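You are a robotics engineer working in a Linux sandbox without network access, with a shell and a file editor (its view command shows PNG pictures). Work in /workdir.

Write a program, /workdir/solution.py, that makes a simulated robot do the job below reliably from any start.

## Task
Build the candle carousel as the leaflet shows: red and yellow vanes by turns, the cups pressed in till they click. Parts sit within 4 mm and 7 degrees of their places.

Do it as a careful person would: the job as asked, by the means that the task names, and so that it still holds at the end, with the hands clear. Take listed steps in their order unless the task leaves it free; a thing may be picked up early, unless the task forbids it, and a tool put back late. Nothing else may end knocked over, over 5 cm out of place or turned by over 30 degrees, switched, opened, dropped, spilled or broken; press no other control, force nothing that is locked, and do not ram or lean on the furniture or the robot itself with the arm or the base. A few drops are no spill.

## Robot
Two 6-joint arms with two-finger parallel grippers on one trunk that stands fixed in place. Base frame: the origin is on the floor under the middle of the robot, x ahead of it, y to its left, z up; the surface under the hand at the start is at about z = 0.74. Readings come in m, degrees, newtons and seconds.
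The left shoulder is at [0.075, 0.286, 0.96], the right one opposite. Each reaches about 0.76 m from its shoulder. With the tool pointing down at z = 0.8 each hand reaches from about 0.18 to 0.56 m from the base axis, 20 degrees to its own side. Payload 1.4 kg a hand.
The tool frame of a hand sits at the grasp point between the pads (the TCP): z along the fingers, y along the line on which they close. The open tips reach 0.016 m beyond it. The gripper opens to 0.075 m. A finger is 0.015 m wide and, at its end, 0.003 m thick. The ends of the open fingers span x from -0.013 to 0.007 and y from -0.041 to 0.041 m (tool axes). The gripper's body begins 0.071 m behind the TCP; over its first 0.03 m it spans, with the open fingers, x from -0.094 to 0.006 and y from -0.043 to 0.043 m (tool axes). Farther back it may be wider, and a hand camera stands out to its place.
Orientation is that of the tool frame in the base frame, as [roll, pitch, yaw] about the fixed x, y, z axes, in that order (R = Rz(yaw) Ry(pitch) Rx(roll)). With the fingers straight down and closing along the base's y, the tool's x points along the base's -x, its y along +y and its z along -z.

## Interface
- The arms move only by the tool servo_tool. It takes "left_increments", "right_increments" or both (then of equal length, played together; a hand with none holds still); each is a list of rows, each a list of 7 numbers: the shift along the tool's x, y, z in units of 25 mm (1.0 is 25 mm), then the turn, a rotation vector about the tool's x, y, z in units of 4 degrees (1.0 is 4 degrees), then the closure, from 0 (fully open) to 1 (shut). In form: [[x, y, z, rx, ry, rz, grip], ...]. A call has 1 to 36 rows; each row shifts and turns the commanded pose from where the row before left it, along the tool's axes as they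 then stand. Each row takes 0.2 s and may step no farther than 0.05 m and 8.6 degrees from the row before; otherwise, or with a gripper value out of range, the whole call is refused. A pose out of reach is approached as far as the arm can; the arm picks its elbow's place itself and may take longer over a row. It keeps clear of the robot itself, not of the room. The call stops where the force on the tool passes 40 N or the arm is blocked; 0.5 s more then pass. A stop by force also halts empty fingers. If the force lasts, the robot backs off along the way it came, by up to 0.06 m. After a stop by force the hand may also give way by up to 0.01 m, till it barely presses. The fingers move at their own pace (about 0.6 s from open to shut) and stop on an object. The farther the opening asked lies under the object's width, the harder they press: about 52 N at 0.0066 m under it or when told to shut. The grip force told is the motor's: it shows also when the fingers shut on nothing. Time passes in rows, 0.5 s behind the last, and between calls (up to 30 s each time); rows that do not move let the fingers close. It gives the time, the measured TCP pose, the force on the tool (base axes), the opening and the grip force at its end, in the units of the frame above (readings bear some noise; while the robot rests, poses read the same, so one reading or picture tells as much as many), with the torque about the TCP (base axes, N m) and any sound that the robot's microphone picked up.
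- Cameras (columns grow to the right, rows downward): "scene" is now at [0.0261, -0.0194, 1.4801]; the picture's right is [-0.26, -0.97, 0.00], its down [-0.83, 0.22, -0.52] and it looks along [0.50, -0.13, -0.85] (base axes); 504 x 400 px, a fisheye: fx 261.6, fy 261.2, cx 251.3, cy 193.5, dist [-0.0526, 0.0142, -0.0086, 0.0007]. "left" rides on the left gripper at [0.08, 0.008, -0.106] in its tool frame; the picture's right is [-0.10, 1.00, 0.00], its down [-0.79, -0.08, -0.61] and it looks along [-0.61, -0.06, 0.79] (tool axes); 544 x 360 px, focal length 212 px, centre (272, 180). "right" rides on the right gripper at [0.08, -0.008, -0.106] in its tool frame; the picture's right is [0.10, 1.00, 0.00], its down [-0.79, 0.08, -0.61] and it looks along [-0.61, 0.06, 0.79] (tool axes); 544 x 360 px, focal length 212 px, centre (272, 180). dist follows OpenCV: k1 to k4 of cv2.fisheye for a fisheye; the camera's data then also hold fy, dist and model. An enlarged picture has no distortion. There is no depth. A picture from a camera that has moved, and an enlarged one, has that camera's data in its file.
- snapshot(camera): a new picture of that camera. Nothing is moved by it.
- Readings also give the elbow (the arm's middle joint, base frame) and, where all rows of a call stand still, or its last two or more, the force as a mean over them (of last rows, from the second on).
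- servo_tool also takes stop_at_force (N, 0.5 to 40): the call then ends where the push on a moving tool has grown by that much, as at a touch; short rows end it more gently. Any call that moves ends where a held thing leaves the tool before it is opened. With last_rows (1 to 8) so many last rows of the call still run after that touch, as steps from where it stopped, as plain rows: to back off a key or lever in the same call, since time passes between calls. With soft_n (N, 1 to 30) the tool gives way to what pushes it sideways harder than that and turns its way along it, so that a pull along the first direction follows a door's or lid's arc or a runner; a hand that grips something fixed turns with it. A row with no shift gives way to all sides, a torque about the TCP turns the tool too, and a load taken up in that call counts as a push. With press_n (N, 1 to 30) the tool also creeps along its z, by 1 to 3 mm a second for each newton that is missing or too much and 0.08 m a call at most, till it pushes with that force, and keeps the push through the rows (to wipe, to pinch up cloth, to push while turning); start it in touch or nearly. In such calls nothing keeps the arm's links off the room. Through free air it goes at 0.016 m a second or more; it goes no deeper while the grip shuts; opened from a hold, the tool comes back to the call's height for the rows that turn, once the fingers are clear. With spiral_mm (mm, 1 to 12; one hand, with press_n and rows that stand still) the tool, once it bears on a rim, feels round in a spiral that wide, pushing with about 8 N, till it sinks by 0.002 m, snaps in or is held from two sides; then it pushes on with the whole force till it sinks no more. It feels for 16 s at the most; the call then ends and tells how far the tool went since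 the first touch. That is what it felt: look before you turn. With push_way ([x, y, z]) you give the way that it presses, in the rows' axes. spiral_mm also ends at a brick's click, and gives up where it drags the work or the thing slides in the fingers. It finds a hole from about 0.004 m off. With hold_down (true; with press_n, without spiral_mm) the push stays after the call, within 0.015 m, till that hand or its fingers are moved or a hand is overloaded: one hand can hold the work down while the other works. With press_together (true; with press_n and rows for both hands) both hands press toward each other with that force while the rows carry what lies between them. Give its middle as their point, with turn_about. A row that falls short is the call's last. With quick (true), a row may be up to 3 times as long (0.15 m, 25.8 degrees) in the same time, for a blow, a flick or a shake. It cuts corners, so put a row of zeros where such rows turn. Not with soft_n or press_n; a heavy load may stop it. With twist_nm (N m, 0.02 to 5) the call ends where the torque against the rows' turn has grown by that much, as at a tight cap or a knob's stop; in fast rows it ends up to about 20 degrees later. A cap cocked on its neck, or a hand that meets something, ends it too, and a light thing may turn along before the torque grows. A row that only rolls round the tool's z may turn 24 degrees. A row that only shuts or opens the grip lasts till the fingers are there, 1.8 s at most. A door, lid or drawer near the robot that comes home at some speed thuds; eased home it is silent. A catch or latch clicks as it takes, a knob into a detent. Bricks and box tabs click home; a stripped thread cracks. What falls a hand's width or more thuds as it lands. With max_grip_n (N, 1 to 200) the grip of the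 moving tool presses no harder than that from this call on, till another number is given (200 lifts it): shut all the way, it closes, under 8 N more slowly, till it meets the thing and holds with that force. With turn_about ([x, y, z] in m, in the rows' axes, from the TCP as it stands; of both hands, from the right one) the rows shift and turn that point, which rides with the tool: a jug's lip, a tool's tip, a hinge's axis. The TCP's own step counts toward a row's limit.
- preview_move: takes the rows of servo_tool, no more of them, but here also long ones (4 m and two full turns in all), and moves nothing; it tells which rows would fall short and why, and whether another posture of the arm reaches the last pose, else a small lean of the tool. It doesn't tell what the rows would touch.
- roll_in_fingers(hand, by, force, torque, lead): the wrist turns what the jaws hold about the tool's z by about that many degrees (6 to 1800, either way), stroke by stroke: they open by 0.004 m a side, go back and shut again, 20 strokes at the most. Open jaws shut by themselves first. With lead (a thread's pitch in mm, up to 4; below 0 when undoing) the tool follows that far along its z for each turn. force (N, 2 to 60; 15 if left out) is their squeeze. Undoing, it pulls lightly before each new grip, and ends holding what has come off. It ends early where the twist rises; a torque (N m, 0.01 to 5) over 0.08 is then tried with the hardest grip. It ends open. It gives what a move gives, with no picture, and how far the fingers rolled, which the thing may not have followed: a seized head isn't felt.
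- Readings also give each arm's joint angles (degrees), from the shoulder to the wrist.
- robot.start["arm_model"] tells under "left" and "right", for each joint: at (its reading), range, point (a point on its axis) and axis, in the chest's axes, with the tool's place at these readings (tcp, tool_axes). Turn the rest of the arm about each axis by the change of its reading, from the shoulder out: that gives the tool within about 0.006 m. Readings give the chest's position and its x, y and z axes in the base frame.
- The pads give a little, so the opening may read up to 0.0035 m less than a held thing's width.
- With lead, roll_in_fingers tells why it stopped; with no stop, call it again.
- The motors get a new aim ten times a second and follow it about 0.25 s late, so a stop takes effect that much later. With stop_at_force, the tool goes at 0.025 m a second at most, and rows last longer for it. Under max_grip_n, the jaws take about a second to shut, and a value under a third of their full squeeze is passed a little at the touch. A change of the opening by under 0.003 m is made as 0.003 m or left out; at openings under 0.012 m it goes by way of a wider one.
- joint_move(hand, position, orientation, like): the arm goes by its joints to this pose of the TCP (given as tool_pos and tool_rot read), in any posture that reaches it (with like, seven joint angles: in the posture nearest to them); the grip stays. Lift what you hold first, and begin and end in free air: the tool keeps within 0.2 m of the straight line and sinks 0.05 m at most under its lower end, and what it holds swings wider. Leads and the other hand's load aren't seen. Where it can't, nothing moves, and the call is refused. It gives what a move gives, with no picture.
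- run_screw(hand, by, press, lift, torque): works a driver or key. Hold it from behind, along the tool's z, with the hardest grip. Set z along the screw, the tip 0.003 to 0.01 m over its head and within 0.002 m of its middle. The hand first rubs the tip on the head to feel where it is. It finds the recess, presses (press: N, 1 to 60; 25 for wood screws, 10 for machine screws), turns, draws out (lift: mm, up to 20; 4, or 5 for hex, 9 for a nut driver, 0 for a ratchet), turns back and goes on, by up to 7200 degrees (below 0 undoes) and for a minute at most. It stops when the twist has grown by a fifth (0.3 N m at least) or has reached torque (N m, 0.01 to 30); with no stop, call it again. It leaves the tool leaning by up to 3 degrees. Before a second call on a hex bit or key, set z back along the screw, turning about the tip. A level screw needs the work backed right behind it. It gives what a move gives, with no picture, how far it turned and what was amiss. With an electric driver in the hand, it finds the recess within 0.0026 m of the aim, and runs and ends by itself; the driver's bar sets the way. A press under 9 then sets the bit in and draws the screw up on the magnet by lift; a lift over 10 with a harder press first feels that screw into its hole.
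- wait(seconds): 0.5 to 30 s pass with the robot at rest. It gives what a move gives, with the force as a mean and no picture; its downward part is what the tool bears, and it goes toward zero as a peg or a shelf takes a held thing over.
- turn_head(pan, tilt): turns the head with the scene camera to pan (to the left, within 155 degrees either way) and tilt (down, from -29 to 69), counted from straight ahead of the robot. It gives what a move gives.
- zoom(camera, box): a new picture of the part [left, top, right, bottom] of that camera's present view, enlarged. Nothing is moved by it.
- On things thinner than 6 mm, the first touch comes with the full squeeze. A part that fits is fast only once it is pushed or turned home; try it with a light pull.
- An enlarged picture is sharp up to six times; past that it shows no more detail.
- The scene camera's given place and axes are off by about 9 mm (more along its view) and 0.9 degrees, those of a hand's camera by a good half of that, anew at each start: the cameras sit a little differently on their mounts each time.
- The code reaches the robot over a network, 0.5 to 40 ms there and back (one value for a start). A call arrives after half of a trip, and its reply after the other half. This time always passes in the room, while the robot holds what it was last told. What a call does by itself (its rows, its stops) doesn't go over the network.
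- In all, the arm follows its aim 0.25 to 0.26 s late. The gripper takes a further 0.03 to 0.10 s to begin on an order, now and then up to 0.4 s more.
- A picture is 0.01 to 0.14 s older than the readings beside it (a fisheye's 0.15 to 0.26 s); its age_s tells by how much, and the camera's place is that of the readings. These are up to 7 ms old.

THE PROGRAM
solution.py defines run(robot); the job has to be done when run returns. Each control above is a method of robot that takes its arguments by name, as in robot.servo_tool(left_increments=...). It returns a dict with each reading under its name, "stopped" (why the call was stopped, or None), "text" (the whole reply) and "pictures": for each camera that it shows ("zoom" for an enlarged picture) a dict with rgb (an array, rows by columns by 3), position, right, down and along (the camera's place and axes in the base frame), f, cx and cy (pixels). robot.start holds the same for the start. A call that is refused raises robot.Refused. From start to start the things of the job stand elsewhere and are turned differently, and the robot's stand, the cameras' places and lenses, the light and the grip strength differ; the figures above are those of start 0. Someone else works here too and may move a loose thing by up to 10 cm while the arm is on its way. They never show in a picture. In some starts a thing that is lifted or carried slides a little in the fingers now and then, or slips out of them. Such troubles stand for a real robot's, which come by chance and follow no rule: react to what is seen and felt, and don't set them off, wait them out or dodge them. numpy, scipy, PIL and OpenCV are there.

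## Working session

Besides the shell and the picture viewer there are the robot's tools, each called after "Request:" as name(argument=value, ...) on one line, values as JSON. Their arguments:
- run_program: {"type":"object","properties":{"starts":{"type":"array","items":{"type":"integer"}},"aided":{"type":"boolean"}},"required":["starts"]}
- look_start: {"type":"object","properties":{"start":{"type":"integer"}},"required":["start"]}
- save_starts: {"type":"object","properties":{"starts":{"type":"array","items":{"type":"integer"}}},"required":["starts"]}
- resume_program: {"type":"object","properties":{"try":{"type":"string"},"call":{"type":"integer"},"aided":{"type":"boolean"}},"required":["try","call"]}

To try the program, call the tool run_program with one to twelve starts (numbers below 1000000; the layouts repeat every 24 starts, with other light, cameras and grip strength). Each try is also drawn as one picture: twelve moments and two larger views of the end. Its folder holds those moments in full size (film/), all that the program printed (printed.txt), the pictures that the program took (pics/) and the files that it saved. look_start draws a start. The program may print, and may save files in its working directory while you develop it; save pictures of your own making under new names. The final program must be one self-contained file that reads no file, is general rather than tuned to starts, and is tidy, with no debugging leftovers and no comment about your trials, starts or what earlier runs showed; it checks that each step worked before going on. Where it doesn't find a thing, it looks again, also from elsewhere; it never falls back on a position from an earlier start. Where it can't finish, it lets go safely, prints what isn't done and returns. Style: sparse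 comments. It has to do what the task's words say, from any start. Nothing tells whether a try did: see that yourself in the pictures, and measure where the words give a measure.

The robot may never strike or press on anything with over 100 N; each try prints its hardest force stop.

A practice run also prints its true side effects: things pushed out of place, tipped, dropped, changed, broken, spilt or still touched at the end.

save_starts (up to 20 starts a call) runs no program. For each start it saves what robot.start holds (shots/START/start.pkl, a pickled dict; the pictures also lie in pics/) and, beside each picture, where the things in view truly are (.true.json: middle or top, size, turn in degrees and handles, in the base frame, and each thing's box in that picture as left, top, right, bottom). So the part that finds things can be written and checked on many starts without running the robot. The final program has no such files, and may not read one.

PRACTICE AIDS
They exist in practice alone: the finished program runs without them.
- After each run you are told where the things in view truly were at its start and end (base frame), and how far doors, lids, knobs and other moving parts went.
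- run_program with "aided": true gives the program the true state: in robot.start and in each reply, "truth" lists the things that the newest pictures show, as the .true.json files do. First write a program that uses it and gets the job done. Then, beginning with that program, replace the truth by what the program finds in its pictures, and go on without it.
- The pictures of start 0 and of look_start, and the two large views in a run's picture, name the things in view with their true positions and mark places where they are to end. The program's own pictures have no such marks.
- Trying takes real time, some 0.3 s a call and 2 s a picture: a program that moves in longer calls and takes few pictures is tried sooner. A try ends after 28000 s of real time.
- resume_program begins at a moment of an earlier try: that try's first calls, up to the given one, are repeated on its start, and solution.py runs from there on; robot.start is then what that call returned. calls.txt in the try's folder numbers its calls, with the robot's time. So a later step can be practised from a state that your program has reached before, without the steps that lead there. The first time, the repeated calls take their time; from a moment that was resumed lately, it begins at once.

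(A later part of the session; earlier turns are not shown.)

```bash
cd /workdir; cat src/h_find.py
```

```text
# ---------------------------------------------------------------- finding things

class Plan:
    """Pictures from one place, laid onto the level of the boards' tops."""
    CELL, LEVEL, CORNER = 0.002, TABLE_Z + 0.02, np.array([0.18, -0.66])

    def __init__(self, pictures, camera, arms=()):
        x, y = np.meshgrid(np.arange(360), np.arange(660), indexing="ij")
        self.points = np.dstack([np.dstack([x, y]) * self.CELL + self.CORNER, np.full(x.shape, self.LEVEL)])
        self.rgb, best = np.zeros(x.shape + (3,), np.float32), np.zeros(x.shape)
        for picture in pictures:
            P = apply(inv(camera @ picture.turned), self.points)
            u = picture.project(P)
            inside = np.minimum(u, picture.size - 1 - u).min(-1) * (P[..., 2] > 0)
            self.rgb[inside > best] = picture.sample(u)[inside > best]
            best = np.maximum(best, inside)
        self.pictures, self.eye, seen = pictures, camera[:3, 3], np.uint8(best > 0)
        for arm in arms:
            for centre, radius in zip(*arm.balls(arm.q, arm.opening, arm.carried())):
                if centre[2] < self.eye[2] - 0.05:
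                    scale = (self.eye[2] - self.LEVEL) / (self.eye[2] - centre[2])
                    cv2.circle(seen, self.cells(centre[None])[0].tolist(), int((radius + 0.006) * scale / self.CELL), 0, -1)
        self.seen = seen > 0

    def cells(self, P):
        P = self.eye + (P - self.eye) * (self.LEVEL - self.eye[2]) / (P[:, 2:] - self.eye[2])
        return np.int32((P[:, :2] - self.CORNER) / self.CELL)[:, ::-1].copy()

    def mask(self, paint):
        mask = (tint(paint, self.rgb) > 0.5) & self.seen
        return mask & (self.rgb.mean(-1) > {"wax": 125, "paper": 125, "wood": 112}.get(paint, 0))

    def cover(self, thing, pad=0.006):
        """Where the thing shows in the plan."""
        mask = np.zeros(self.seen.shape, np.uint8)
        for solid in thing.shape.solids:
            P = apply(thing.pose, solid.vertices)
            P = P[P[:, 2] < self.eye[2] - 0.02]
            if len(P):
                cv2.fillConvexPoly(mask, cv2.convexHull(self.cells(P)), 1)
        return cv2.dilate(mask, np.ones((2 * int(pad / self.CELL) + 1,) * 2, np.uint8)) > 0

    def match(self, mask, outline, yaws):
        """The pose on the table at which an outline best fits the mask."""
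        small = cv2.resize(np.float32(mask), None, fx=0.5, fy=0.5, interpolation=cv2.INTER_AREA)
        half, best = int(np.linalg.norm(outline, axis=1).max() / self.CELL / 2) + 5, (-np.inf,)
        for yaw in yaws:
            inside = np.zeros((2 * half + 1,) * 2, np.uint8)
            corners = outline @ turn("z", yaw)[:2, :2].T / self.CELL / 2 + half
            cv2.fillConvexPoly(inside, np.int32(np.round(corners))[:, ::-1].copy(), 1)
            band = cv2.dilate(inside, np.ones((7, 7), np.uint8)) - inside
            fit = cv2.filter2D(small, -1, np.float32(inside / inside.sum() - 0.6 * band / band.sum()))
            i, j = np.unravel_index(fit.argmax(), fit.shape)
            best = max(best, (fit[i, j], i, j, yaw))
        return frame([*self.points[2 * best[1], 2 * best[2], :2], TABLE_Z]) @ turn("z", best[3])

    def patches(self, mask, area):
        """Middle and long direction of each patch of at least that many mm2, the largest first."""
        mask = cv2.morphologyEx(np.uint8(mask), cv2.MORPH_OPEN, np.ones((2, 2), np.uint8))
        mask = cv2.morphologyEx(mask, cv2.MORPH_CLOSE, np.ones((5, 5), np.uint8))
        count, labels, stats, _ = cv2.connectedComponentsWithStats(mask)
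        found = []
        for i in 1 + np.argsort(-stats[1:, 4]):
            if stats[i, 4] * (self.CELL / MM) ** 2 >= area:
                P = self.points[labels == i]
                found.append((P.mean(0), heading(np.linalg.eigh(np.cov(P[:, :2].T))[1][:, 1])))
        return found


def on_ray(eye, point, z):
    return eye + (point - eye) * (z - eye[2]) / (point[2] - eye[2])


def level_prior(mm, yaw, tilt=0.01, height=0.05):
    return spread([mm, mm, height], [tilt, tilt, yaw])


def best_fit(picture, camera, shape, starts, screens=(), reach=0.008):
    """The best of the sights that begin at these guesses."""
    sights = [Sight(picture, camera, shape, guess, screens, 110) for guess in starts]
    scale = picture.f / np.linalg.norm(apply(starts[0].pose, shape.centre) - camera.pose[:3, 3])
    for s in sights:
        snap_to(s, int(np.clip(reach * scale, 4, 80)), s.body, level=s.body.known[2, 2] > 0.1 / MM ** 2)
        adjust([s], (int(np.clip(0.004 * scale, 5, 14)),))
    sights = sorted(sights, key=lambda s: -s.gain)[:4]
    for s in sights:
        s.count = 220
        adjust([s], (int(np.clip(0.003 * scale, 5, 10)), 5, 4))
    return max(sights, key=lambda s: s.gain)


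def on_table(pose):
    return frame([*pose[:2, 3], TABLE_Z]) @ turn("z", heading(pose[:, 0]))


def tile_of(cell, plan, point):
    return min(plan.pictures, key=lambda p: np.linalg.norm(p.project(apply(inv(cell.head.pose @ p.turned), point)) - p.size / 2))


def find_flat(cell, plan, shape, others):
    """Seeks the base or a board where the others aren't; gives its pose, or None."""
    mask = plan.mask("wood")
    for thing in others:
        mask &= ~plan.cover(thing)
    if shape is BASE:
        pose, yaws = plan.match(mask | plan.mask("green"), circle(0, 0, 0.122), [0]), range(0, 120, 15)
    else:
        pose, yaws = plan.match(mask, shape.solids[0].polygon, range(-90, 90, 3)), (0, 180)
    starts = [Guess(pose @ turn("z", yaw), level_prior(15, 12, 0.8, 14)) for yaw in yaws]
    sight = best_fit(tile_of(cell, plan, pose[:3, 3]), Guess(cell.head.pose), shape, starts)
    note("flat", sight.score, sight.body.pose[:3, 3] / MM, shot=[sight])  #D
    return sight.body.pose if sight.score > 0.45 else None


def find_scenery(cell, pictures):
    """Sets the colours right and finds the base, the boards and the leaflet; they also show how the head sits."""
    head, found = cell.head, []

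    def balance(gains):
        head.gains = head.gains * gains
        for p in pictures:
            p.rgb *= np.float32(gains)
        return Plan(pictures, head.pose)

    plan = Plan(pictures, head.pose)
    plan = balance(TABLE_RGB / np.median(plan.rgb[50:300, 60:600].reshape(-1, 3), 0))
    middle = plan.match(plan.mask("wood"), circle(0, 0, 0.122), [0])[:3, 3]
    plan = balance(WOOD_RGB / np.median(plan.rgb[np.linalg.norm(plan.points - middle, axis=2) < 0.1], 0))
    for shape in (BASE, *BOARDS):
        pose = find_flat(cell, plan, shape, found)
        if pose is not None:
            found.append(Thing("base" if shape is BASE else "board", shape, pose, "scenery"))
        elif shape is BASE:
            raise Trouble("the base isn't in view")
    camera = Guess(head.pose, known_about(head.pose, head.pose[:3, 3], (6, 6, 14), 0.7))
    sights = [Sight(tile_of(cell, plan, t.middle()), camera, t.shape, Guess(t.pose, level_prior(25, 3)), count=400) for t in found]
    for sight in sights:
        sight.body.prior = on_table(sight.body.pose)
    adjust(sights, (6, 6, 4, 4))
    note("scenery", np.array([s.score for s in sights]), gap(camera.pose, head.pose) * MD, shot=sights)  #D
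    head.pose, cell.base = camera.pose, found[0]
    for thing, sight in zip(found, sights):
        thing.pose = sight.body.pose
    cell.things += found + find_leaflet(Plan(pictures, head.pose))


def follow_boards(cell, plan):
    for board in cell.named("board"):
        sight = Sight(tile_of(cell, plan, board.middle()), Guess(cell.head.pose), board.shape, Guess(board.pose, level_prior(5, 2)),
                      cell.screens(plan.eye, board.middle(), board.shape.radius, [board]))
        adjust([sight], (6, 4))
        pose = sight.body.pose
        if sight.score < 0.45:
            pose = find_flat(cell, plan, board.shape, [t for t in cell.things if t.state == "scenery" and t is not board])
        if pose is not None and np.linalg.norm(gap(pose, board.pose) * [1, 1, 0, 0, 0, 0.1]) > 0.003:
            note("board moved", sight.score, gap(pose, board.pose) * MD)  #D
            board.pose = on_table(pose)


def find_leaflet(plan):
    paper = plan.mask("paper") & (plan.points[..., 0] > 0.55) & (np.abs(plan.points[..., 1]) < 0.6)
    count, labels, stats, _ = cv2.connectedComponentsWithStats(np.uint8(paper))
    if count < 2 or stats[1:, 4].max() < 2000:
        return []
    paper = cv2.morphologyEx(np.uint8(labels == 1 + stats[1:, 4].argmax()), cv2.MORPH_CLOSE, np.ones((9, 9), np.uint8))
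    columns = np.nonzero(paper.any(0))[0]
    front = np.array([on_ray(plan.eye, p, TABLE_Z) for p in plan.points[paper.argmax(0)[columns], columns]])
    lines = [(p, unit(q - p)) for p, q in itertools.combinations(front[::8], 2)]
    on = max((np.abs(cross(front - p, way)[:, 2]) < 0.004 for p, way in lines), key=np.sum)
    a, b = front[on][[0, -1]]
    return [Thing("leaflet", LEAFLET, frame((a + b) / 2) @ turn("z", heading(b - a) - 90), "scenery", 0.002)]


def ground(cell, P):
    """How far these points are from the table and what lies flat on it."""
    supports = [t for t in cell.things if t.name in ("base", "board") or t.name == "turntable" and t.state == "set"]
    return np.min([P[..., 2] - TABLE_Z] + [t.shape.distance(apply(inv(t.pose), P)) for t in supports], 0)


def lay(cell, shape, pose, eye):
    """The pose moved along the line of sight until the shape rests on something."""
    skin = apply(pose, shape.skin(0.004))
    ray = unit(skin.mean(0) - eye)
    t = (TABLE_Z - skin[:, 2].min()) / ray[2]
    if ground(cell, skin + t * ray).min() < -0.005:
        t += 0.045 / ray[2]
        for _ in range(8):
            t += ground(cell, skin + t * ray).min()
    return shift(*(t * ray)) @ pose


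def guesses(cell, kind, eye, spot, direction):
    """The ways in which a thing of that kind could lie, with its patch of colour at the spot."""
    found = []
    for holder in cell.named("board"):
        for hole in BOARDS[holder.shape].get(kind.family, ()):
            seen = on_ray(eye, apply(holder.pose @ hole, kind.spot), spot[2])
            if np.linalg.norm(seen - spot) < 0.025:
                found.append(Guess(holder.pose @ hole, spread(1.8, 2.5), 0.12, holder))
    for i, (roll, pitch) in enumerate(kind.rests + kind.leanings):
        upright = roll in (0, 180) and kind.family != "vane"
        if kind.family == "vane":
            yaws = (direction, direction + 180)
        elif upright:
            yaws = np.arange(0, kind.period or 1, 15)
        else:
            yaws = (direction + 90, direction - 90) if kind.family == "candle" else range(0, 360, 40)
        known, favour = spread([25, 25, 8], 18), 0.0
        if i < len(kind.rests):
            known, favour = (level_prior(20, 15, 0.5, 2), 0.08) if upright else (level_prior(20, 18, 2.5, 2), 0.04)
        for yaw in yaws:
            pose = frame(spot) @ turn("z", yaw) @ turn("y", pitch) @ turn("x", roll) @ frame(-kind.spot)
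            found.append(Guess(lay(cell, kind.shape, pose, eye), known, favour))
    return found


def outline_points(centre, radius):
    return box_around(centre, 0.75 * radius + 0.012)


def explain(cell, picture, camera, kind, starts, eye, but=()):
    """The sight that best explains the picture; while that is poor, guesses are varied at random."""
    middle = apply(starts[0].pose, kind.shape.centre)
    screens = cell.screens(camera.pose[:3, 3], middle, kind.shape.radius + 0.02, but)
    sight = best_fit(picture, camera, kind.shape, starts, screens)
    for _ in range(3):
        if 0.25 < sight.score < (0.72 if kind.family == "vane" else 0.58):
            varied = []
            for i in range(36):
                pose = (starts[cell.random.integers(len(starts))].prior if i % 2 else sight.body.pose) @ frame(kind.spot)
                pose = nudge(pose, cell.random.normal(size=6) * [0.005, 0.005, 0, 0.2, 0.2, 0.2]) @ frame(-kind.spot)
                varied.append(Guess(lay(cell, kind.shape, pose, eye), spread([25, 25, 8], 18)))
            sight = max(sight, best_fit(picture, camera, kind.shape, varied, screens, 0.012), key=lambda s: s.gain)
    return sight


def identify(cell, viewer, kind, spot, direction, pictures):
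    """The thing of that kind that best explains the viewer's picture at the spot, and how well."""
    camera = Guess(viewer.camera())
    eye = camera.pose[:3, 3]
    starts = guesses(cell, kind, eye, spot, direction)
    region = outline_points(np.mean([apply(g.pose, kind.shape.centre) for g in starts[:2]], 0), kind.shape.radius)
    picture = next((p for p in pictures if p.holds(p.project(apply(inv(camera.pose @ p.turned), region))).all()), None)
    if picture is None:
        picture = viewer.picture(region)
        pictures.append(picture)
    sight = explain(cell, picture, camera, kind, starts, eye)
    thing = Thing(kind.name, kind.shape, sight.body.pose)
    thing.holder = sight.body.holder
    if not thing.holder:
        thing.pose = lay(cell, kind.shape, thing.pose, eye)
    thing.sight = sight  #D
    return thing, sight.score + sight.body.favour


def search(cell, viewer, plan):
    """Looks for the parts whose places aren't known."""
    pictures = []
    table = (np.abs(plan.points[..., 1]) < 0.63) & (plan.points[..., 0] < 0.86)
    for name in ("turntable", "red vane", "pumpkin", "yellow vane", "candle", "cup", "hub"):
        kind = KINDS[name]
        missing = kind.count - len(cell.named(name))
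        if not missing:
            continue
        mask = plan.mask(kind.paint) & table
        for thing in cell.things:
            if thing.name == "leaflet" or thing.kind and thing.kind.paint in RIVALS[kind.paint] or name == "hub":
                mask &= ~plan.cover(thing, 0.0 if thing.name == "leaflet" else 0.004)
        found = []
        for spot, direction in plan.patches(mask, kind.area)[:missing + 4]:
            if sum(score > 0.62 for _, score in found) < missing:
                found.append(identify(cell, viewer, kind, spot, direction, pictures))
        for thing, score in sorted(found, key=lambda f: -f[1]):
            apart = all(np.linalg.norm(t.middle() - thing.middle()) > 0.018 for t in cell.named(name))
            if score > 0.45 and apart and len(cell.named(name)) < kind.count:
                cell.things.append(thing)


RIVALS = {"green": (), "red": ("red",), "orange": ("orange",), "yellow": ("yellow",), "wax": ("wax",), "wood": (),
          "brass": ("brass", "yellow", "orange", "green")}


def refit(cell, picture, thing, known, yaws=(0,)):
    """Fits a part of the carousel, with what is stuck in it, starting from each of the turns; gives the sights."""
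    camera, tried = Guess(cell.head.camera()), []
    parts = [(thing, np.eye(4))] + [(t, t.seat) for t in cell.children(thing) if t.kind.count > 1]
    parts += [(t, seat @ t.seat) for part, seat in parts[1:] for t in cell.children(part)]
    for yaw in yaws:
        body = Guess(thing.pose @ turn("z", yaw), known)
        sights = []
        for part, seat in parts:
            screens = cell.screens(camera.pose[:3, 3], part.middle(), part.shape.radius, [p for p, _ in parts] if yaw else [part])
            sights.append(Sight(picture, camera, part.shape, body, screens, 300 if part is thing else 110, seat))
        if thing is cell.base:
            snap_to(sights[0], 40, body, level=True)
        adjust(sights, (9, 5, 4))
        tried.append(sights)
    best = max(tried, key=lambda sights: sum(s.gain for s in sights))
    thing.pose = best[0].body.pose
    cell.settle([thing])
    return {part: sight for (part, _), sight in zip(parts, best)}


def follow_carousel(cell, plan):
    """Finds where the base now stands and how the turntable and the hub are turned; forgets parts that have left them."""
    base = cell.base

    def look():
        heights = (0, 0.24 if cell.named("hub", "set") else 0.1)
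        return cell.head.picture(np.vstack([apply(base.pose, np.c_[circle(0, 0, 0.135), np.full(24, z)]) for z in heights]))

    for thing in cell.things:
        if thing.state == "set":
            thing.seat = thing.socket.seat @ turn("z", heading((inv(thing.socket.seat) @ thing.seat)[:, 0]))
    base.pose, picture = on_table(base.pose), look()
    cell.settle([base])
    sights = refit(cell, picture, base, level_prior(10, 4))
    if sights[base].score < 0.5:
        pose = find_flat(cell, plan, BASE, cell.named("board"))
        if pose is None:
            raise Trouble("the base isn't in view")
        base.pose = on_table(pose)
        cell.settle([base])
        picture = look()
        sights = refit(cell, picture, base, level_prior(10, 6), range(0, 360, 15))
    rotors = cell.named("turntable", "set") + cell.named("hub", "set")
    for rotor, yaw in [(rotor, heading(rotor.pose[:, 0])) for rotor in rotors]:
        rotor.pose = rotor.pose @ turn("z", yaw - heading(rotor.pose[:, 0]))
        cell.settle([rotor])
        for yaws in (0, -10, 10, -20, 20), range(0, 360, 10):
            seen = refit(cell, picture, rotor, spread([1, 1, 0.5], [0.3, 0.3, 8]), yaws)
            if all(s.score > 0.4 for s in seen.values() if len(s.points) > 20):
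                break
        sights.update(seen)
    note("carousel", np.array([s.score for s in sights.values()]), base.pose[:2, 3], [round(heading(t.pose[:, 0]), 1) for t in cell.things if t.name in ("base", "turntable", "hub") and t.state != "loose"], shot=sights.values())  #D
    for thing, sight in sights.items():
        if thing is not base and sight.score < 0.22 and len(sight.points) > 0.5 * sight.unscreened > 10:
            note("gone", thing.name, sight.score)  #D
            cell.forget(thing)


def review(cell):
    """With the hands out of the way, looks over the table; loose things whose place looks different are sought anew."""
    for arm in sorted(cell.arms, key=lambda arm: arm.load is not None):
        cell.park(arm)
    head = cell.head = cell.head or Head(cell)
    tiles = [head.picture(box_around([0.52, y, 0.76], [0.29, 0.24, 0])) for y in (0.4, 0, -0.4)]
    first = not cell.base
    if first:
        find_scenery(cell, tiles)
    plan = Plan(tiles, head.pose, [arm for arm in cell.arms if arm.load])
    if not first:
        follow_boards(cell, plan)
        follow_carousel(cell, plan)
    look = cv2.blur(plan.rgb, (3, 3))
    for thing in cell.named("", "loose"):
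        if thing.look and plan.seen[thing.look[0]].mean() > 0.95:
            if (np.abs(look[thing.look[0]] - thing.look[1]).max(-1) > 22).mean() > 0.12:
                note("changed", thing.name)  #D
                cell.forget(thing)
    search(cell, head, plan)
    for thing in cell.named("", "loose"):
        patch = np.nonzero(plan.cover(thing, 0.002))
        if len(patch[0]) and plan.seen[patch].mean() > 0.95:
            thing.look = patch, look[patch]
```

```bash
cd /workdir; cat src/i_look.py src/e_world.py
```

```text
# ---------------------------------------------------------------- looking from the hands

def outlooks(arm, point, distances, leans=(-10, 75), count=300, jitter=0.15):
    """Joint angles, picked at random, at which the hand's camera looks at the point."""
    random, poses = arm.cell.random, []
    facing = heading(point - arm.model.root[:3, 3])
    for _ in range(count):
        T = leaning(facing + random.uniform(-55, 55), random.uniform(*leans), random.uniform(-1, 1) ** 3 * 200)
        ahead = unit([*random.uniform(-jitter, jitter, 2), 1]) * random.uniform(*distances)
        poses.append(shift(*(point - apply(T @ arm.mount, ahead))) @ T)
    q = arm.model.joints_for(np.array(poses))
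    return q[arm.model.room(q) > 8]


def telling_views(arm, point, count):
    """Views of the base that tell the most about the arm."""
    q = outlooks(arm, point, (0.2, 0.3), (-15, 50), 900)
    tools = arm.model.true_pose(q)
    q = q[(tools[:, 2, 3] > TABLE_Z + 0.12) & ((tools @ arm.mount)[:, 2, 2] < -0.55)]
    q = q[arm.clearance(q, FULL_OPENING) >= FAR][:70]
    models, doubt, views = [arm.model.linearised(x, arm.mount)[1:] for x in q], arm.model.doubt, []
    for _ in range(count):
        best = int(np.argmax([np.linalg.slogdet(H @ doubt @ H.T + play)[1] for H, play in models]))
        H, play = models[best]
        doubt = doubt - doubt @ H.T @ np.linalg.solve(H @ doubt @ H.T + play, H @ doubt)
        views.append(q[best])
    return sorted(views, key=lambda x: x[5])


def seat_camera(arm, shots):
    """Finds the camera's place on the hand from the fingers in its pictures."""
    camera = Guess(arm.told_mount, spread(6, 0.4))
    sights = [Sight(picture, camera, fingers(opening), Guess(np.eye(4))) for picture, _, opening in shots]
    snap_to(sights[0], 24, camera)
    adjust(sights, (16, 10, 6, 4))
    if np.median([s.score for s in sights]) < 0.6:
        raise Trouble(f"the {arm.hand} camera doesn't show its fingers")
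    arm.mount = camera.pose


def sight_base(cell, arm, picture, q, opening):
    """Fits the hand's camera to the base, and lets the arm's model learn from that."""
    sights = []
    for roll in (0, -4, 4):
        camera = arm.model.expect(q, arm.mount)
        screens = [Thing("fingers", fingers(opening, True), camera.pose @ inv(arm.mount))]
        camera.pose = camera.pose @ turn("z", roll)
        sight = Sight(picture, camera, BASE, Guess(cell.base.pose), screens, 400)
        for reach, reaches in ((48, (12,)), (8, (8, 5, 4))):
            snap_to(sight, reach, camera)
            adjust([sight], reaches)
            screens[0].pose = camera.pose @ inv(arm.mount)
        sights.append(sight)
    sight = max(sights, key=lambda s: s.score)
    if sight.score > 0.5:
        arm.model.learn(q, arm.mount, sight.camera)
    return sight


def view_base(cell, arm):
    """Learns where the hand and its camera truly are, first from one high view of the base, then from several."""
    shots, top = [], apply(cell.base.pose, [0, 0, 20 * MM])
    way = unit((top - arm.model.root[:3, 3]) * [1, 1, 0])
    first = arm.model.joints_for(frame(arm.model.root[:3, 3] * [1, 1, 0] + 0.33 * way + 1.0 * UP) @ leaning(heading(way), 0))
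    for count in (1, 6):
        for i, q in enumerate(telling_views(arm, top, count) if shots else [first]):
            arm.asked = (0.075, 0.045, 0.02)[i % 3]
            arm.travel(q, 0.035)
            cell.call("wait", seconds=0.5)
            shots.append((Picture(cell.robot.snapshot(camera=arm.hand)["pictures"][arm.hand]), arm.q, arm.opening))
        arm.asked = FULL_OPENING
        seat_camera(arm, shots)
        arm.model.forget()
        sights = [s for s in (sight_base(cell, arm, *shot) for shot in shots) if s.score > 0.5]
        if len(sights) < 0.6 * len(shots):
            return False
    spots = np.c_[circle(0, 0, 0.06), np.full(24, 20 * MM)]
    wood = np.vstack([s.picture.sample(s.picture.project(apply(s.relative(), spots))[None])[0] for s in sights])
    arm.gains = WOOD_RGB / np.median(wood, 0)
    return True


def calibrate(cell, arm):
    """Views the base till it has stood still all the while."""
    for _ in range(4):
        before, seen = cell.base.pose, view_base(cell, arm)
        review(cell)
        if seen and np.linalg.norm(gap(cell.base.pose, before) * [1, 1, 1, 0.1, 0.1, 0.1]) < 0.002:
            return
        arm.model.forget()
    raise Trouble(f"the {arm.hand} camera doesn't show the base")


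def known_about(T, origin, mm, degrees):
    """Information on a pose at `origin` that is uncertain by so much along and about the axes of T."""
    A = np.kron(np.eye(2), T[:3, :3])
    A[:3, 3:] = -skew(origin - T[:3, 3]) @ T[:3, :3]
    return np.linalg.inv(A @ np.linalg.inv(spread(mm, degrees)) @ A.T)


def in_fingers(arm, looseness=1.0):
    return known_about(arm.pose(), arm.load.pose[:3, 3], (2 * looseness, 0.7, 2 * looseness), (2.5, 4 * looseness, 2.5))


def standing(thing):
    """What is known of a thing that isn't in a hand."""
    if thing.state != "loose":
        return spread([3, 3, 1.5], [0.6, 0.6, 4])
    if angle(thing.pose[:3, 2], UP) < 5:
        return spread([6, 6, 1.2], [1.5, 1.5, 8])
    return known_about(frame(thing.middle()), thing.pose[:3, 3], [6, 6, 2], 6)


def whole_of(thing):
    return apply(thing.pose, box_around(thing.shape.centre, thing.shape.half + 0.014))


def observe(cell, viewers, known, focus):
    """Fits things to new pictures of the focus, trusting the first camera's place; gives each thing's score."""
    pictures = [viewer.picture(focus) for viewer in viewers]
    keep("observe", cell, viewers, known, focus, pictures)  #D
    before = [t.pose for t in known]  #D
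    tried = []
    for reach in (0, 5 * MM, 12 * MM):
        if not tried or min((s.score for s in tried[-1] if len(s.points) > 20), default=0) < 0.58:
            tried.append(fit_together(cell, viewers, pictures, known, reach))
    sights = max(tried, key=lambda sights: sum(s.gain + 0.05 * len(s.points) * s.spacing * (sights is tried[0]) for s in sights))
    for thing, sight in zip(known, sights):
        thing.pose = sight.body.pose
    cell.settle(known)
    counts, scores = np.array([(len(s.points), s.score) for s in sights]).T.reshape(2, len(viewers), -1)
    note("observe", [t.name for t in known], scores, tried.index(sights), *[gap(t.pose, b) * MD for t, b in zip(known, before)], "cam", gap(sights[-1].camera.pose, sights[-1].camera.prior) * MD, shot=sights)  #D
    return (counts * scores).sum(0) / (counts.sum(0) + 10)


def fit_together(cell, viewers, pictures, known, reach):
    """Sights of each thing in each picture, fitted after a search for shifts of up to `reach`."""
    bodies = {thing: Guess(thing.pose, information) for thing, information in known.items()}
    sights = []
    for viewer, picture in zip(viewers, pictures):
        camera = Guess(viewer.camera(), spread(2, 0.3) if sights else None)
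        eye = camera.pose[:3, 3]
        for i, (thing, body) in enumerate(bodies.items()):
            screens = cell.screens(eye, thing.middle(), thing.shape.radius, [thing])
            sights.append(Sight(picture, camera, thing.shape, body, screens, 300))
            if reach:
                pixels = reach * picture.f / np.linalg.norm(thing.middle() - eye)
                snap_to(sights[-1], int(np.clip(pixels, 4, 80)), body if camera.known is None or i else camera)
    adjust(sights, (12, 8, 5, 4))
    return sights


def look_closer(cell, arm, thing):
    """Finds from the hand how a loose thing truly lies."""
    picture, camera, eye = arm.picture(whole_of(thing)), Guess(arm.camera()), cell.head.camera()[:3, 3]
    keep("closer", cell, arm, thing, picture)  #D
    starts = [Guess(thing.pose, standing(thing), 0.12, thing.holder)]
    sight = best_fit(picture, camera, thing.shape, starts, cell.screens(camera.pose[:3, 3], thing.middle(), thing.shape.radius, [thing]))
    if sight.score < 0.6:
        others = guesses(cell, thing.kind, eye, apply(thing.pose, thing.kind.spot), heading(thing.pose[:, 0]))
        sight = max(sight, explain(cell, picture, camera, thing.kind, others, eye, [thing]), key=lambda s: s.gain)
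    note("closer", thing.name, sight.score, gap(sight.body.pose, thing.pose) * MD, shot=[sight])  #D
    if sight.score < 0.4:
        cell.forget(thing)
        raise Trouble(f"the {thing.name} isn't where it was")
    thing.pose, thing.holder = sight.body.pose, sight.body.holder


def look_at_load(cell, arm, *other_holds):
    """Finds how the thing lies in the fingers."""
    thing, tool, camera = arm.load, arm.pose(), Guess(arm.camera())
    picture = arm.picture(whole_of(thing))
    keep("load", cell, arm, other_holds, picture)  #D
    screens, sights = cell.screens(camera.pose[:3, 3], tool[:3, 3], 0.01, [thing]), []
    for holds in ([arm.hold, *other_holds], [turn("y", tilt) @ arm.hold for tilt in (-12, 12, -28, 28, -50, 50)]):
        if not sights or sights[0].score < 0.6:
            starts = [Guess(tool @ T, known_about(tool, (tool @ T)[:3, 3], (4, 1, 4), (4, 8, 4))) for T in holds]
            sights.append(best_fit(picture, camera, thing.shape, starts, screens, 0.008))
    sight = max(sights, key=lambda s: s.gain)
    note("load", sight.score, gap(inv(tool) @ sight.body.pose, arm.hold) * MD, arm.opening / MM, shot=[sight])  #D
    if sight.score < 0.35 or arm.opening < arm.width - 0.007:
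        raise Trouble(f"the {thing.name} isn't in the fingers")
    thing.pose = sight.body.pose
    cell.settle([thing])


def look_around(cell, kind):
    """Seeks missing parts with the hands' cameras, from places that see past the carousel."""
    for x, y in ((0.6, 0.1), (0.45, 0.35), (0.62, 0.3), (0.4, 0.05)):
        for arm in cell.arms:
            q = outlooks(arm, np.array([x, y * arm.side, TABLE_Z]), (0.3, 0.42), (-10, 45))
            q = q[(arm.model.true_pose(q) @ arm.mount)[:, 2, 2] < -0.7]
            q = q[arm.clearance(q, FULL_OPENING, mate=False) >= FAR] if len(q) else q
            if len(q) and not arm.load:
                cell.park(cell.other(arm))
                arm.asked = FULL_OPENING
                arm.travel(q[np.argmin(arm.sweep(q - arm.q))])
                cell.call("wait", seconds=0.5)
                picture = Picture(cell.robot.snapshot(camera=arm.hand)["pictures"][arm.hand], arm.gains)
                search(cell, arm, Plan([picture], arm.camera()))
                if cell.named(kind.name, "loose"):
                    return


def in_sight(cell, eye, points, but=(), more=()):
    """The share of the points that nothing hides from the eye."""
    hidden = np.zeros(len(points), bool)
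    for t in [*cell.screens(eye, points.mean(0), 0.03, but), *more]:
        back = inv(t.pose)
        hidden |= t.shape.blocks(apply(back, eye), apply(back, points), 2 * MM, -0.4 * MM)
    return 1 - hidden.mean()


def post_lookout(cell, arm, points, but):
    """Sends the idle hand to where it sees the points across the working hand's line of sight."""
    idle, middle = cell.other(arm), points.mean(0)
    q = outlooks(idle, middle, (0.2, 0.36), (0, 75), 500)
    eyes = (idle.model.true_pose(q) @ idle.mount)[:, :3, 3]
    rays = unit(eyes - middle)
    costs = (np.abs(rays @ unit(arm.camera()[:3, 3] - middle)) + 2 * np.maximum(0.4 - rays[:, 2], 0)
             + 1.5 * np.linalg.norm(eyes - middle, axis=1) + 0.2 * idle.sweep(q - idle.q))
    clear = np.nonzero(idle.clearance(q, FULL_OPENING) > 0.028)[0] if len(q) else []
    best = sorted(clear, key=lambda i: costs[i])[:25]
    own = fingers(FULL_OPENING, True)
    best.sort(key=lambda i: costs[i] - 3 * in_sight(cell, eyes[i], points, but, [Thing("fingers", own, idle.model.true_pose(q[i]))]))
    idle.asked = FULL_OPENING
    for i in best[:3]:
        if idle.plan(q[i], 0.022) is not None:
            idle.travel(q[i])
            cell.call("wait", seconds=0.5)
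            return idle
    return cell.head


# ---------------------------------------------------------------- keeping clear

def ball_row(a, b, radius, count):
    return [(*p, radius) for p in np.linspace(a, b, count)]


def finger_balls():
    z, front, back, thick = np.array(FINGER_ROOT + FINGER).T
    balls = []
    for at, count in ((15, 4), (10, 4), (4, 5), (-3, 5), (-11, 6), (-20, 5), (-30, 4), (-42, 4), (-58, 4)):
        r = np.interp(at, z, thick) / 2
        balls += ball_row((np.interp(at, z, front) - r, r, at), (np.interp(at, z, back) + r, r, at), r, count)
    return np.array(balls) * MM


FINGER_BALLS = finger_balls()
PALM_BALLS = MM * np.array(
    [(x, y, -80, 15) for x in (-6, -31, -56, -81) for y in (-32, -11, 11, 32)] + [(-80, 0, -102, 18)]
    + ball_row((-44, 0, -105), (-44, 0, -140), 32, 2) + ball_row((-5, 0, -120), (68, 0, -119), 8, 7))
LINK_BALLS = {1: MM * np.array(ball_row((0, 0, 90), (0, 0, 264), 48, 4)),
              2: MM * np.array(ball_row((55, 0, 55), (245, 0, 60), 42, 5)),
              3: MM * np.array(ball_row((10, 0, -35), (5, 0, -70), 40, 2)),
              4: MM * np.array(ball_row((0, 0, 0), (60, 0, 0), 38, 3))}
FAR = 0.04


def hand_balls(opening, hand):
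    lens = MM * np.array([90, 8 if hand == "left" else -8, -118, 17])
    balls = np.vstack([FINGER_BALLS, FINGER_BALLS * [1, -1, 1, 1], PALM_BALLS, lens])
    moving = np.repeat([0.5, -0.5, 0], [len(FINGER_BALLS), len(FINGER_BALLS), len(PALM_BALLS) + 1])
    return balls[:, :3] + np.multiply.outer(np.multiply.outer(opening, moving), [0, 1, 0]), balls[:, 3]


def carry(T, P):
    """Points P in each of the frames T."""
    return P @ np.swapaxes(T[..., :3, :3], -1, -2) + T[..., None, :3, 3]


def clearance(centres, radii, things):
    """For each set of balls, the least distance to the table and the things, up to FAR."""
    least = np.minimum((centres[..., 2] - radii).min(-1) - TABLE_Z, FAR)
    lo, hi = centres.min((0, 1)) - radii.max() - FAR, centres.max((0, 1)) + radii.max() + FAR
    for thing in things:
        a, b = thing.bounds()
        if (a < hi).all() and (b > lo).all():
            reach = radii + FAR
            near = np.ones(centres.shape[:2], bool)
            for k in range(3):
                near &= (centres[..., k] > a[k] - reach) & (centres[..., k] < b[k] + reach)
            i, j = np.nonzero(near)
            np.minimum.at(least, i, thing.shape.distance(apply(inv(thing.pose), centres[i, j])) - radii[j] - thing.margin)
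    return least


def body_distance(P):
    """How far the points are from the robot's plate, the arms' columns and the head's pole."""
    x, y, z = P[..., 0], np.abs(P[..., 1]), P[..., 2]
    plate = np.hypot(np.maximum(x - 0.168, 0), np.maximum(z - 0.865, 0))
    column = np.hypot(x - 0.03, y - 0.3) - np.where(z < 1.04, 0.092, 0.06)
    return np.minimum(np.minimum(plate, column), np.hypot(x, y) - 0.07)


class Balls:
    def __init__(self, centres, radii):
        self.centres, self.radii = centres, radii

    def blocks(self, eye, P, *_):
        length = np.linalg.norm(P - eye, axis=1, keepdims=True)
        to = self.centres - eye
        along = (P - eye) / length @ to.T
        return (((to ** 2).sum(1) - along ** 2 < self.radii ** 2) & (along > 0.08) & (along < length)).any(1)


class Thing:
    """`state` is "loose", "held", "set" (in its place) or "scenery"; `margin` is kept clear besides."""

    def __init__(self, name, shape, pose, state="loose", margin=0.0):
        self.name, self.shape, self.pose, self.state, self.margin = name, shape, pose, state, margin
        self.kind, self.holder = KINDS.get(name), None
        self.parent = self.socket = self.seat = self.look = None

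    def middle(self):
        return apply(self.pose, self.shape.centre)

    def bounds(self):
        half = np.abs(self.pose[:3, :3]) @ self.shape.half + self.margin
        return self.middle() - half, self.middle() + half


def route(start, goal, nodes, clear_between, lengths):
    """The shortest way over some of the nodes; steps are tried only when they lie on it."""
    nodes = np.vstack([start, goal, nodes])
    cost = lengths(nodes[:, None] - nodes) + 0.03
    tried = set()
    for _ in range(400):
        before = dijkstra(cost, indices=1, return_predecessors=True)[1]
        way = [0]
        while way[-1] > 1 or len(way) == 1:
            way.append(before[way[-1]])
        if way[-1] != 1:
            return None
        for a, b in zip(way, way[1:]):
            if (a, b) not in tried:
                if not clear_between(nodes[a], nodes[b]):
                    cost[a, b] = cost[b, a] = 0
                    break
                tried.add((a, b))
        else:
            return nodes[way]
    return None
```

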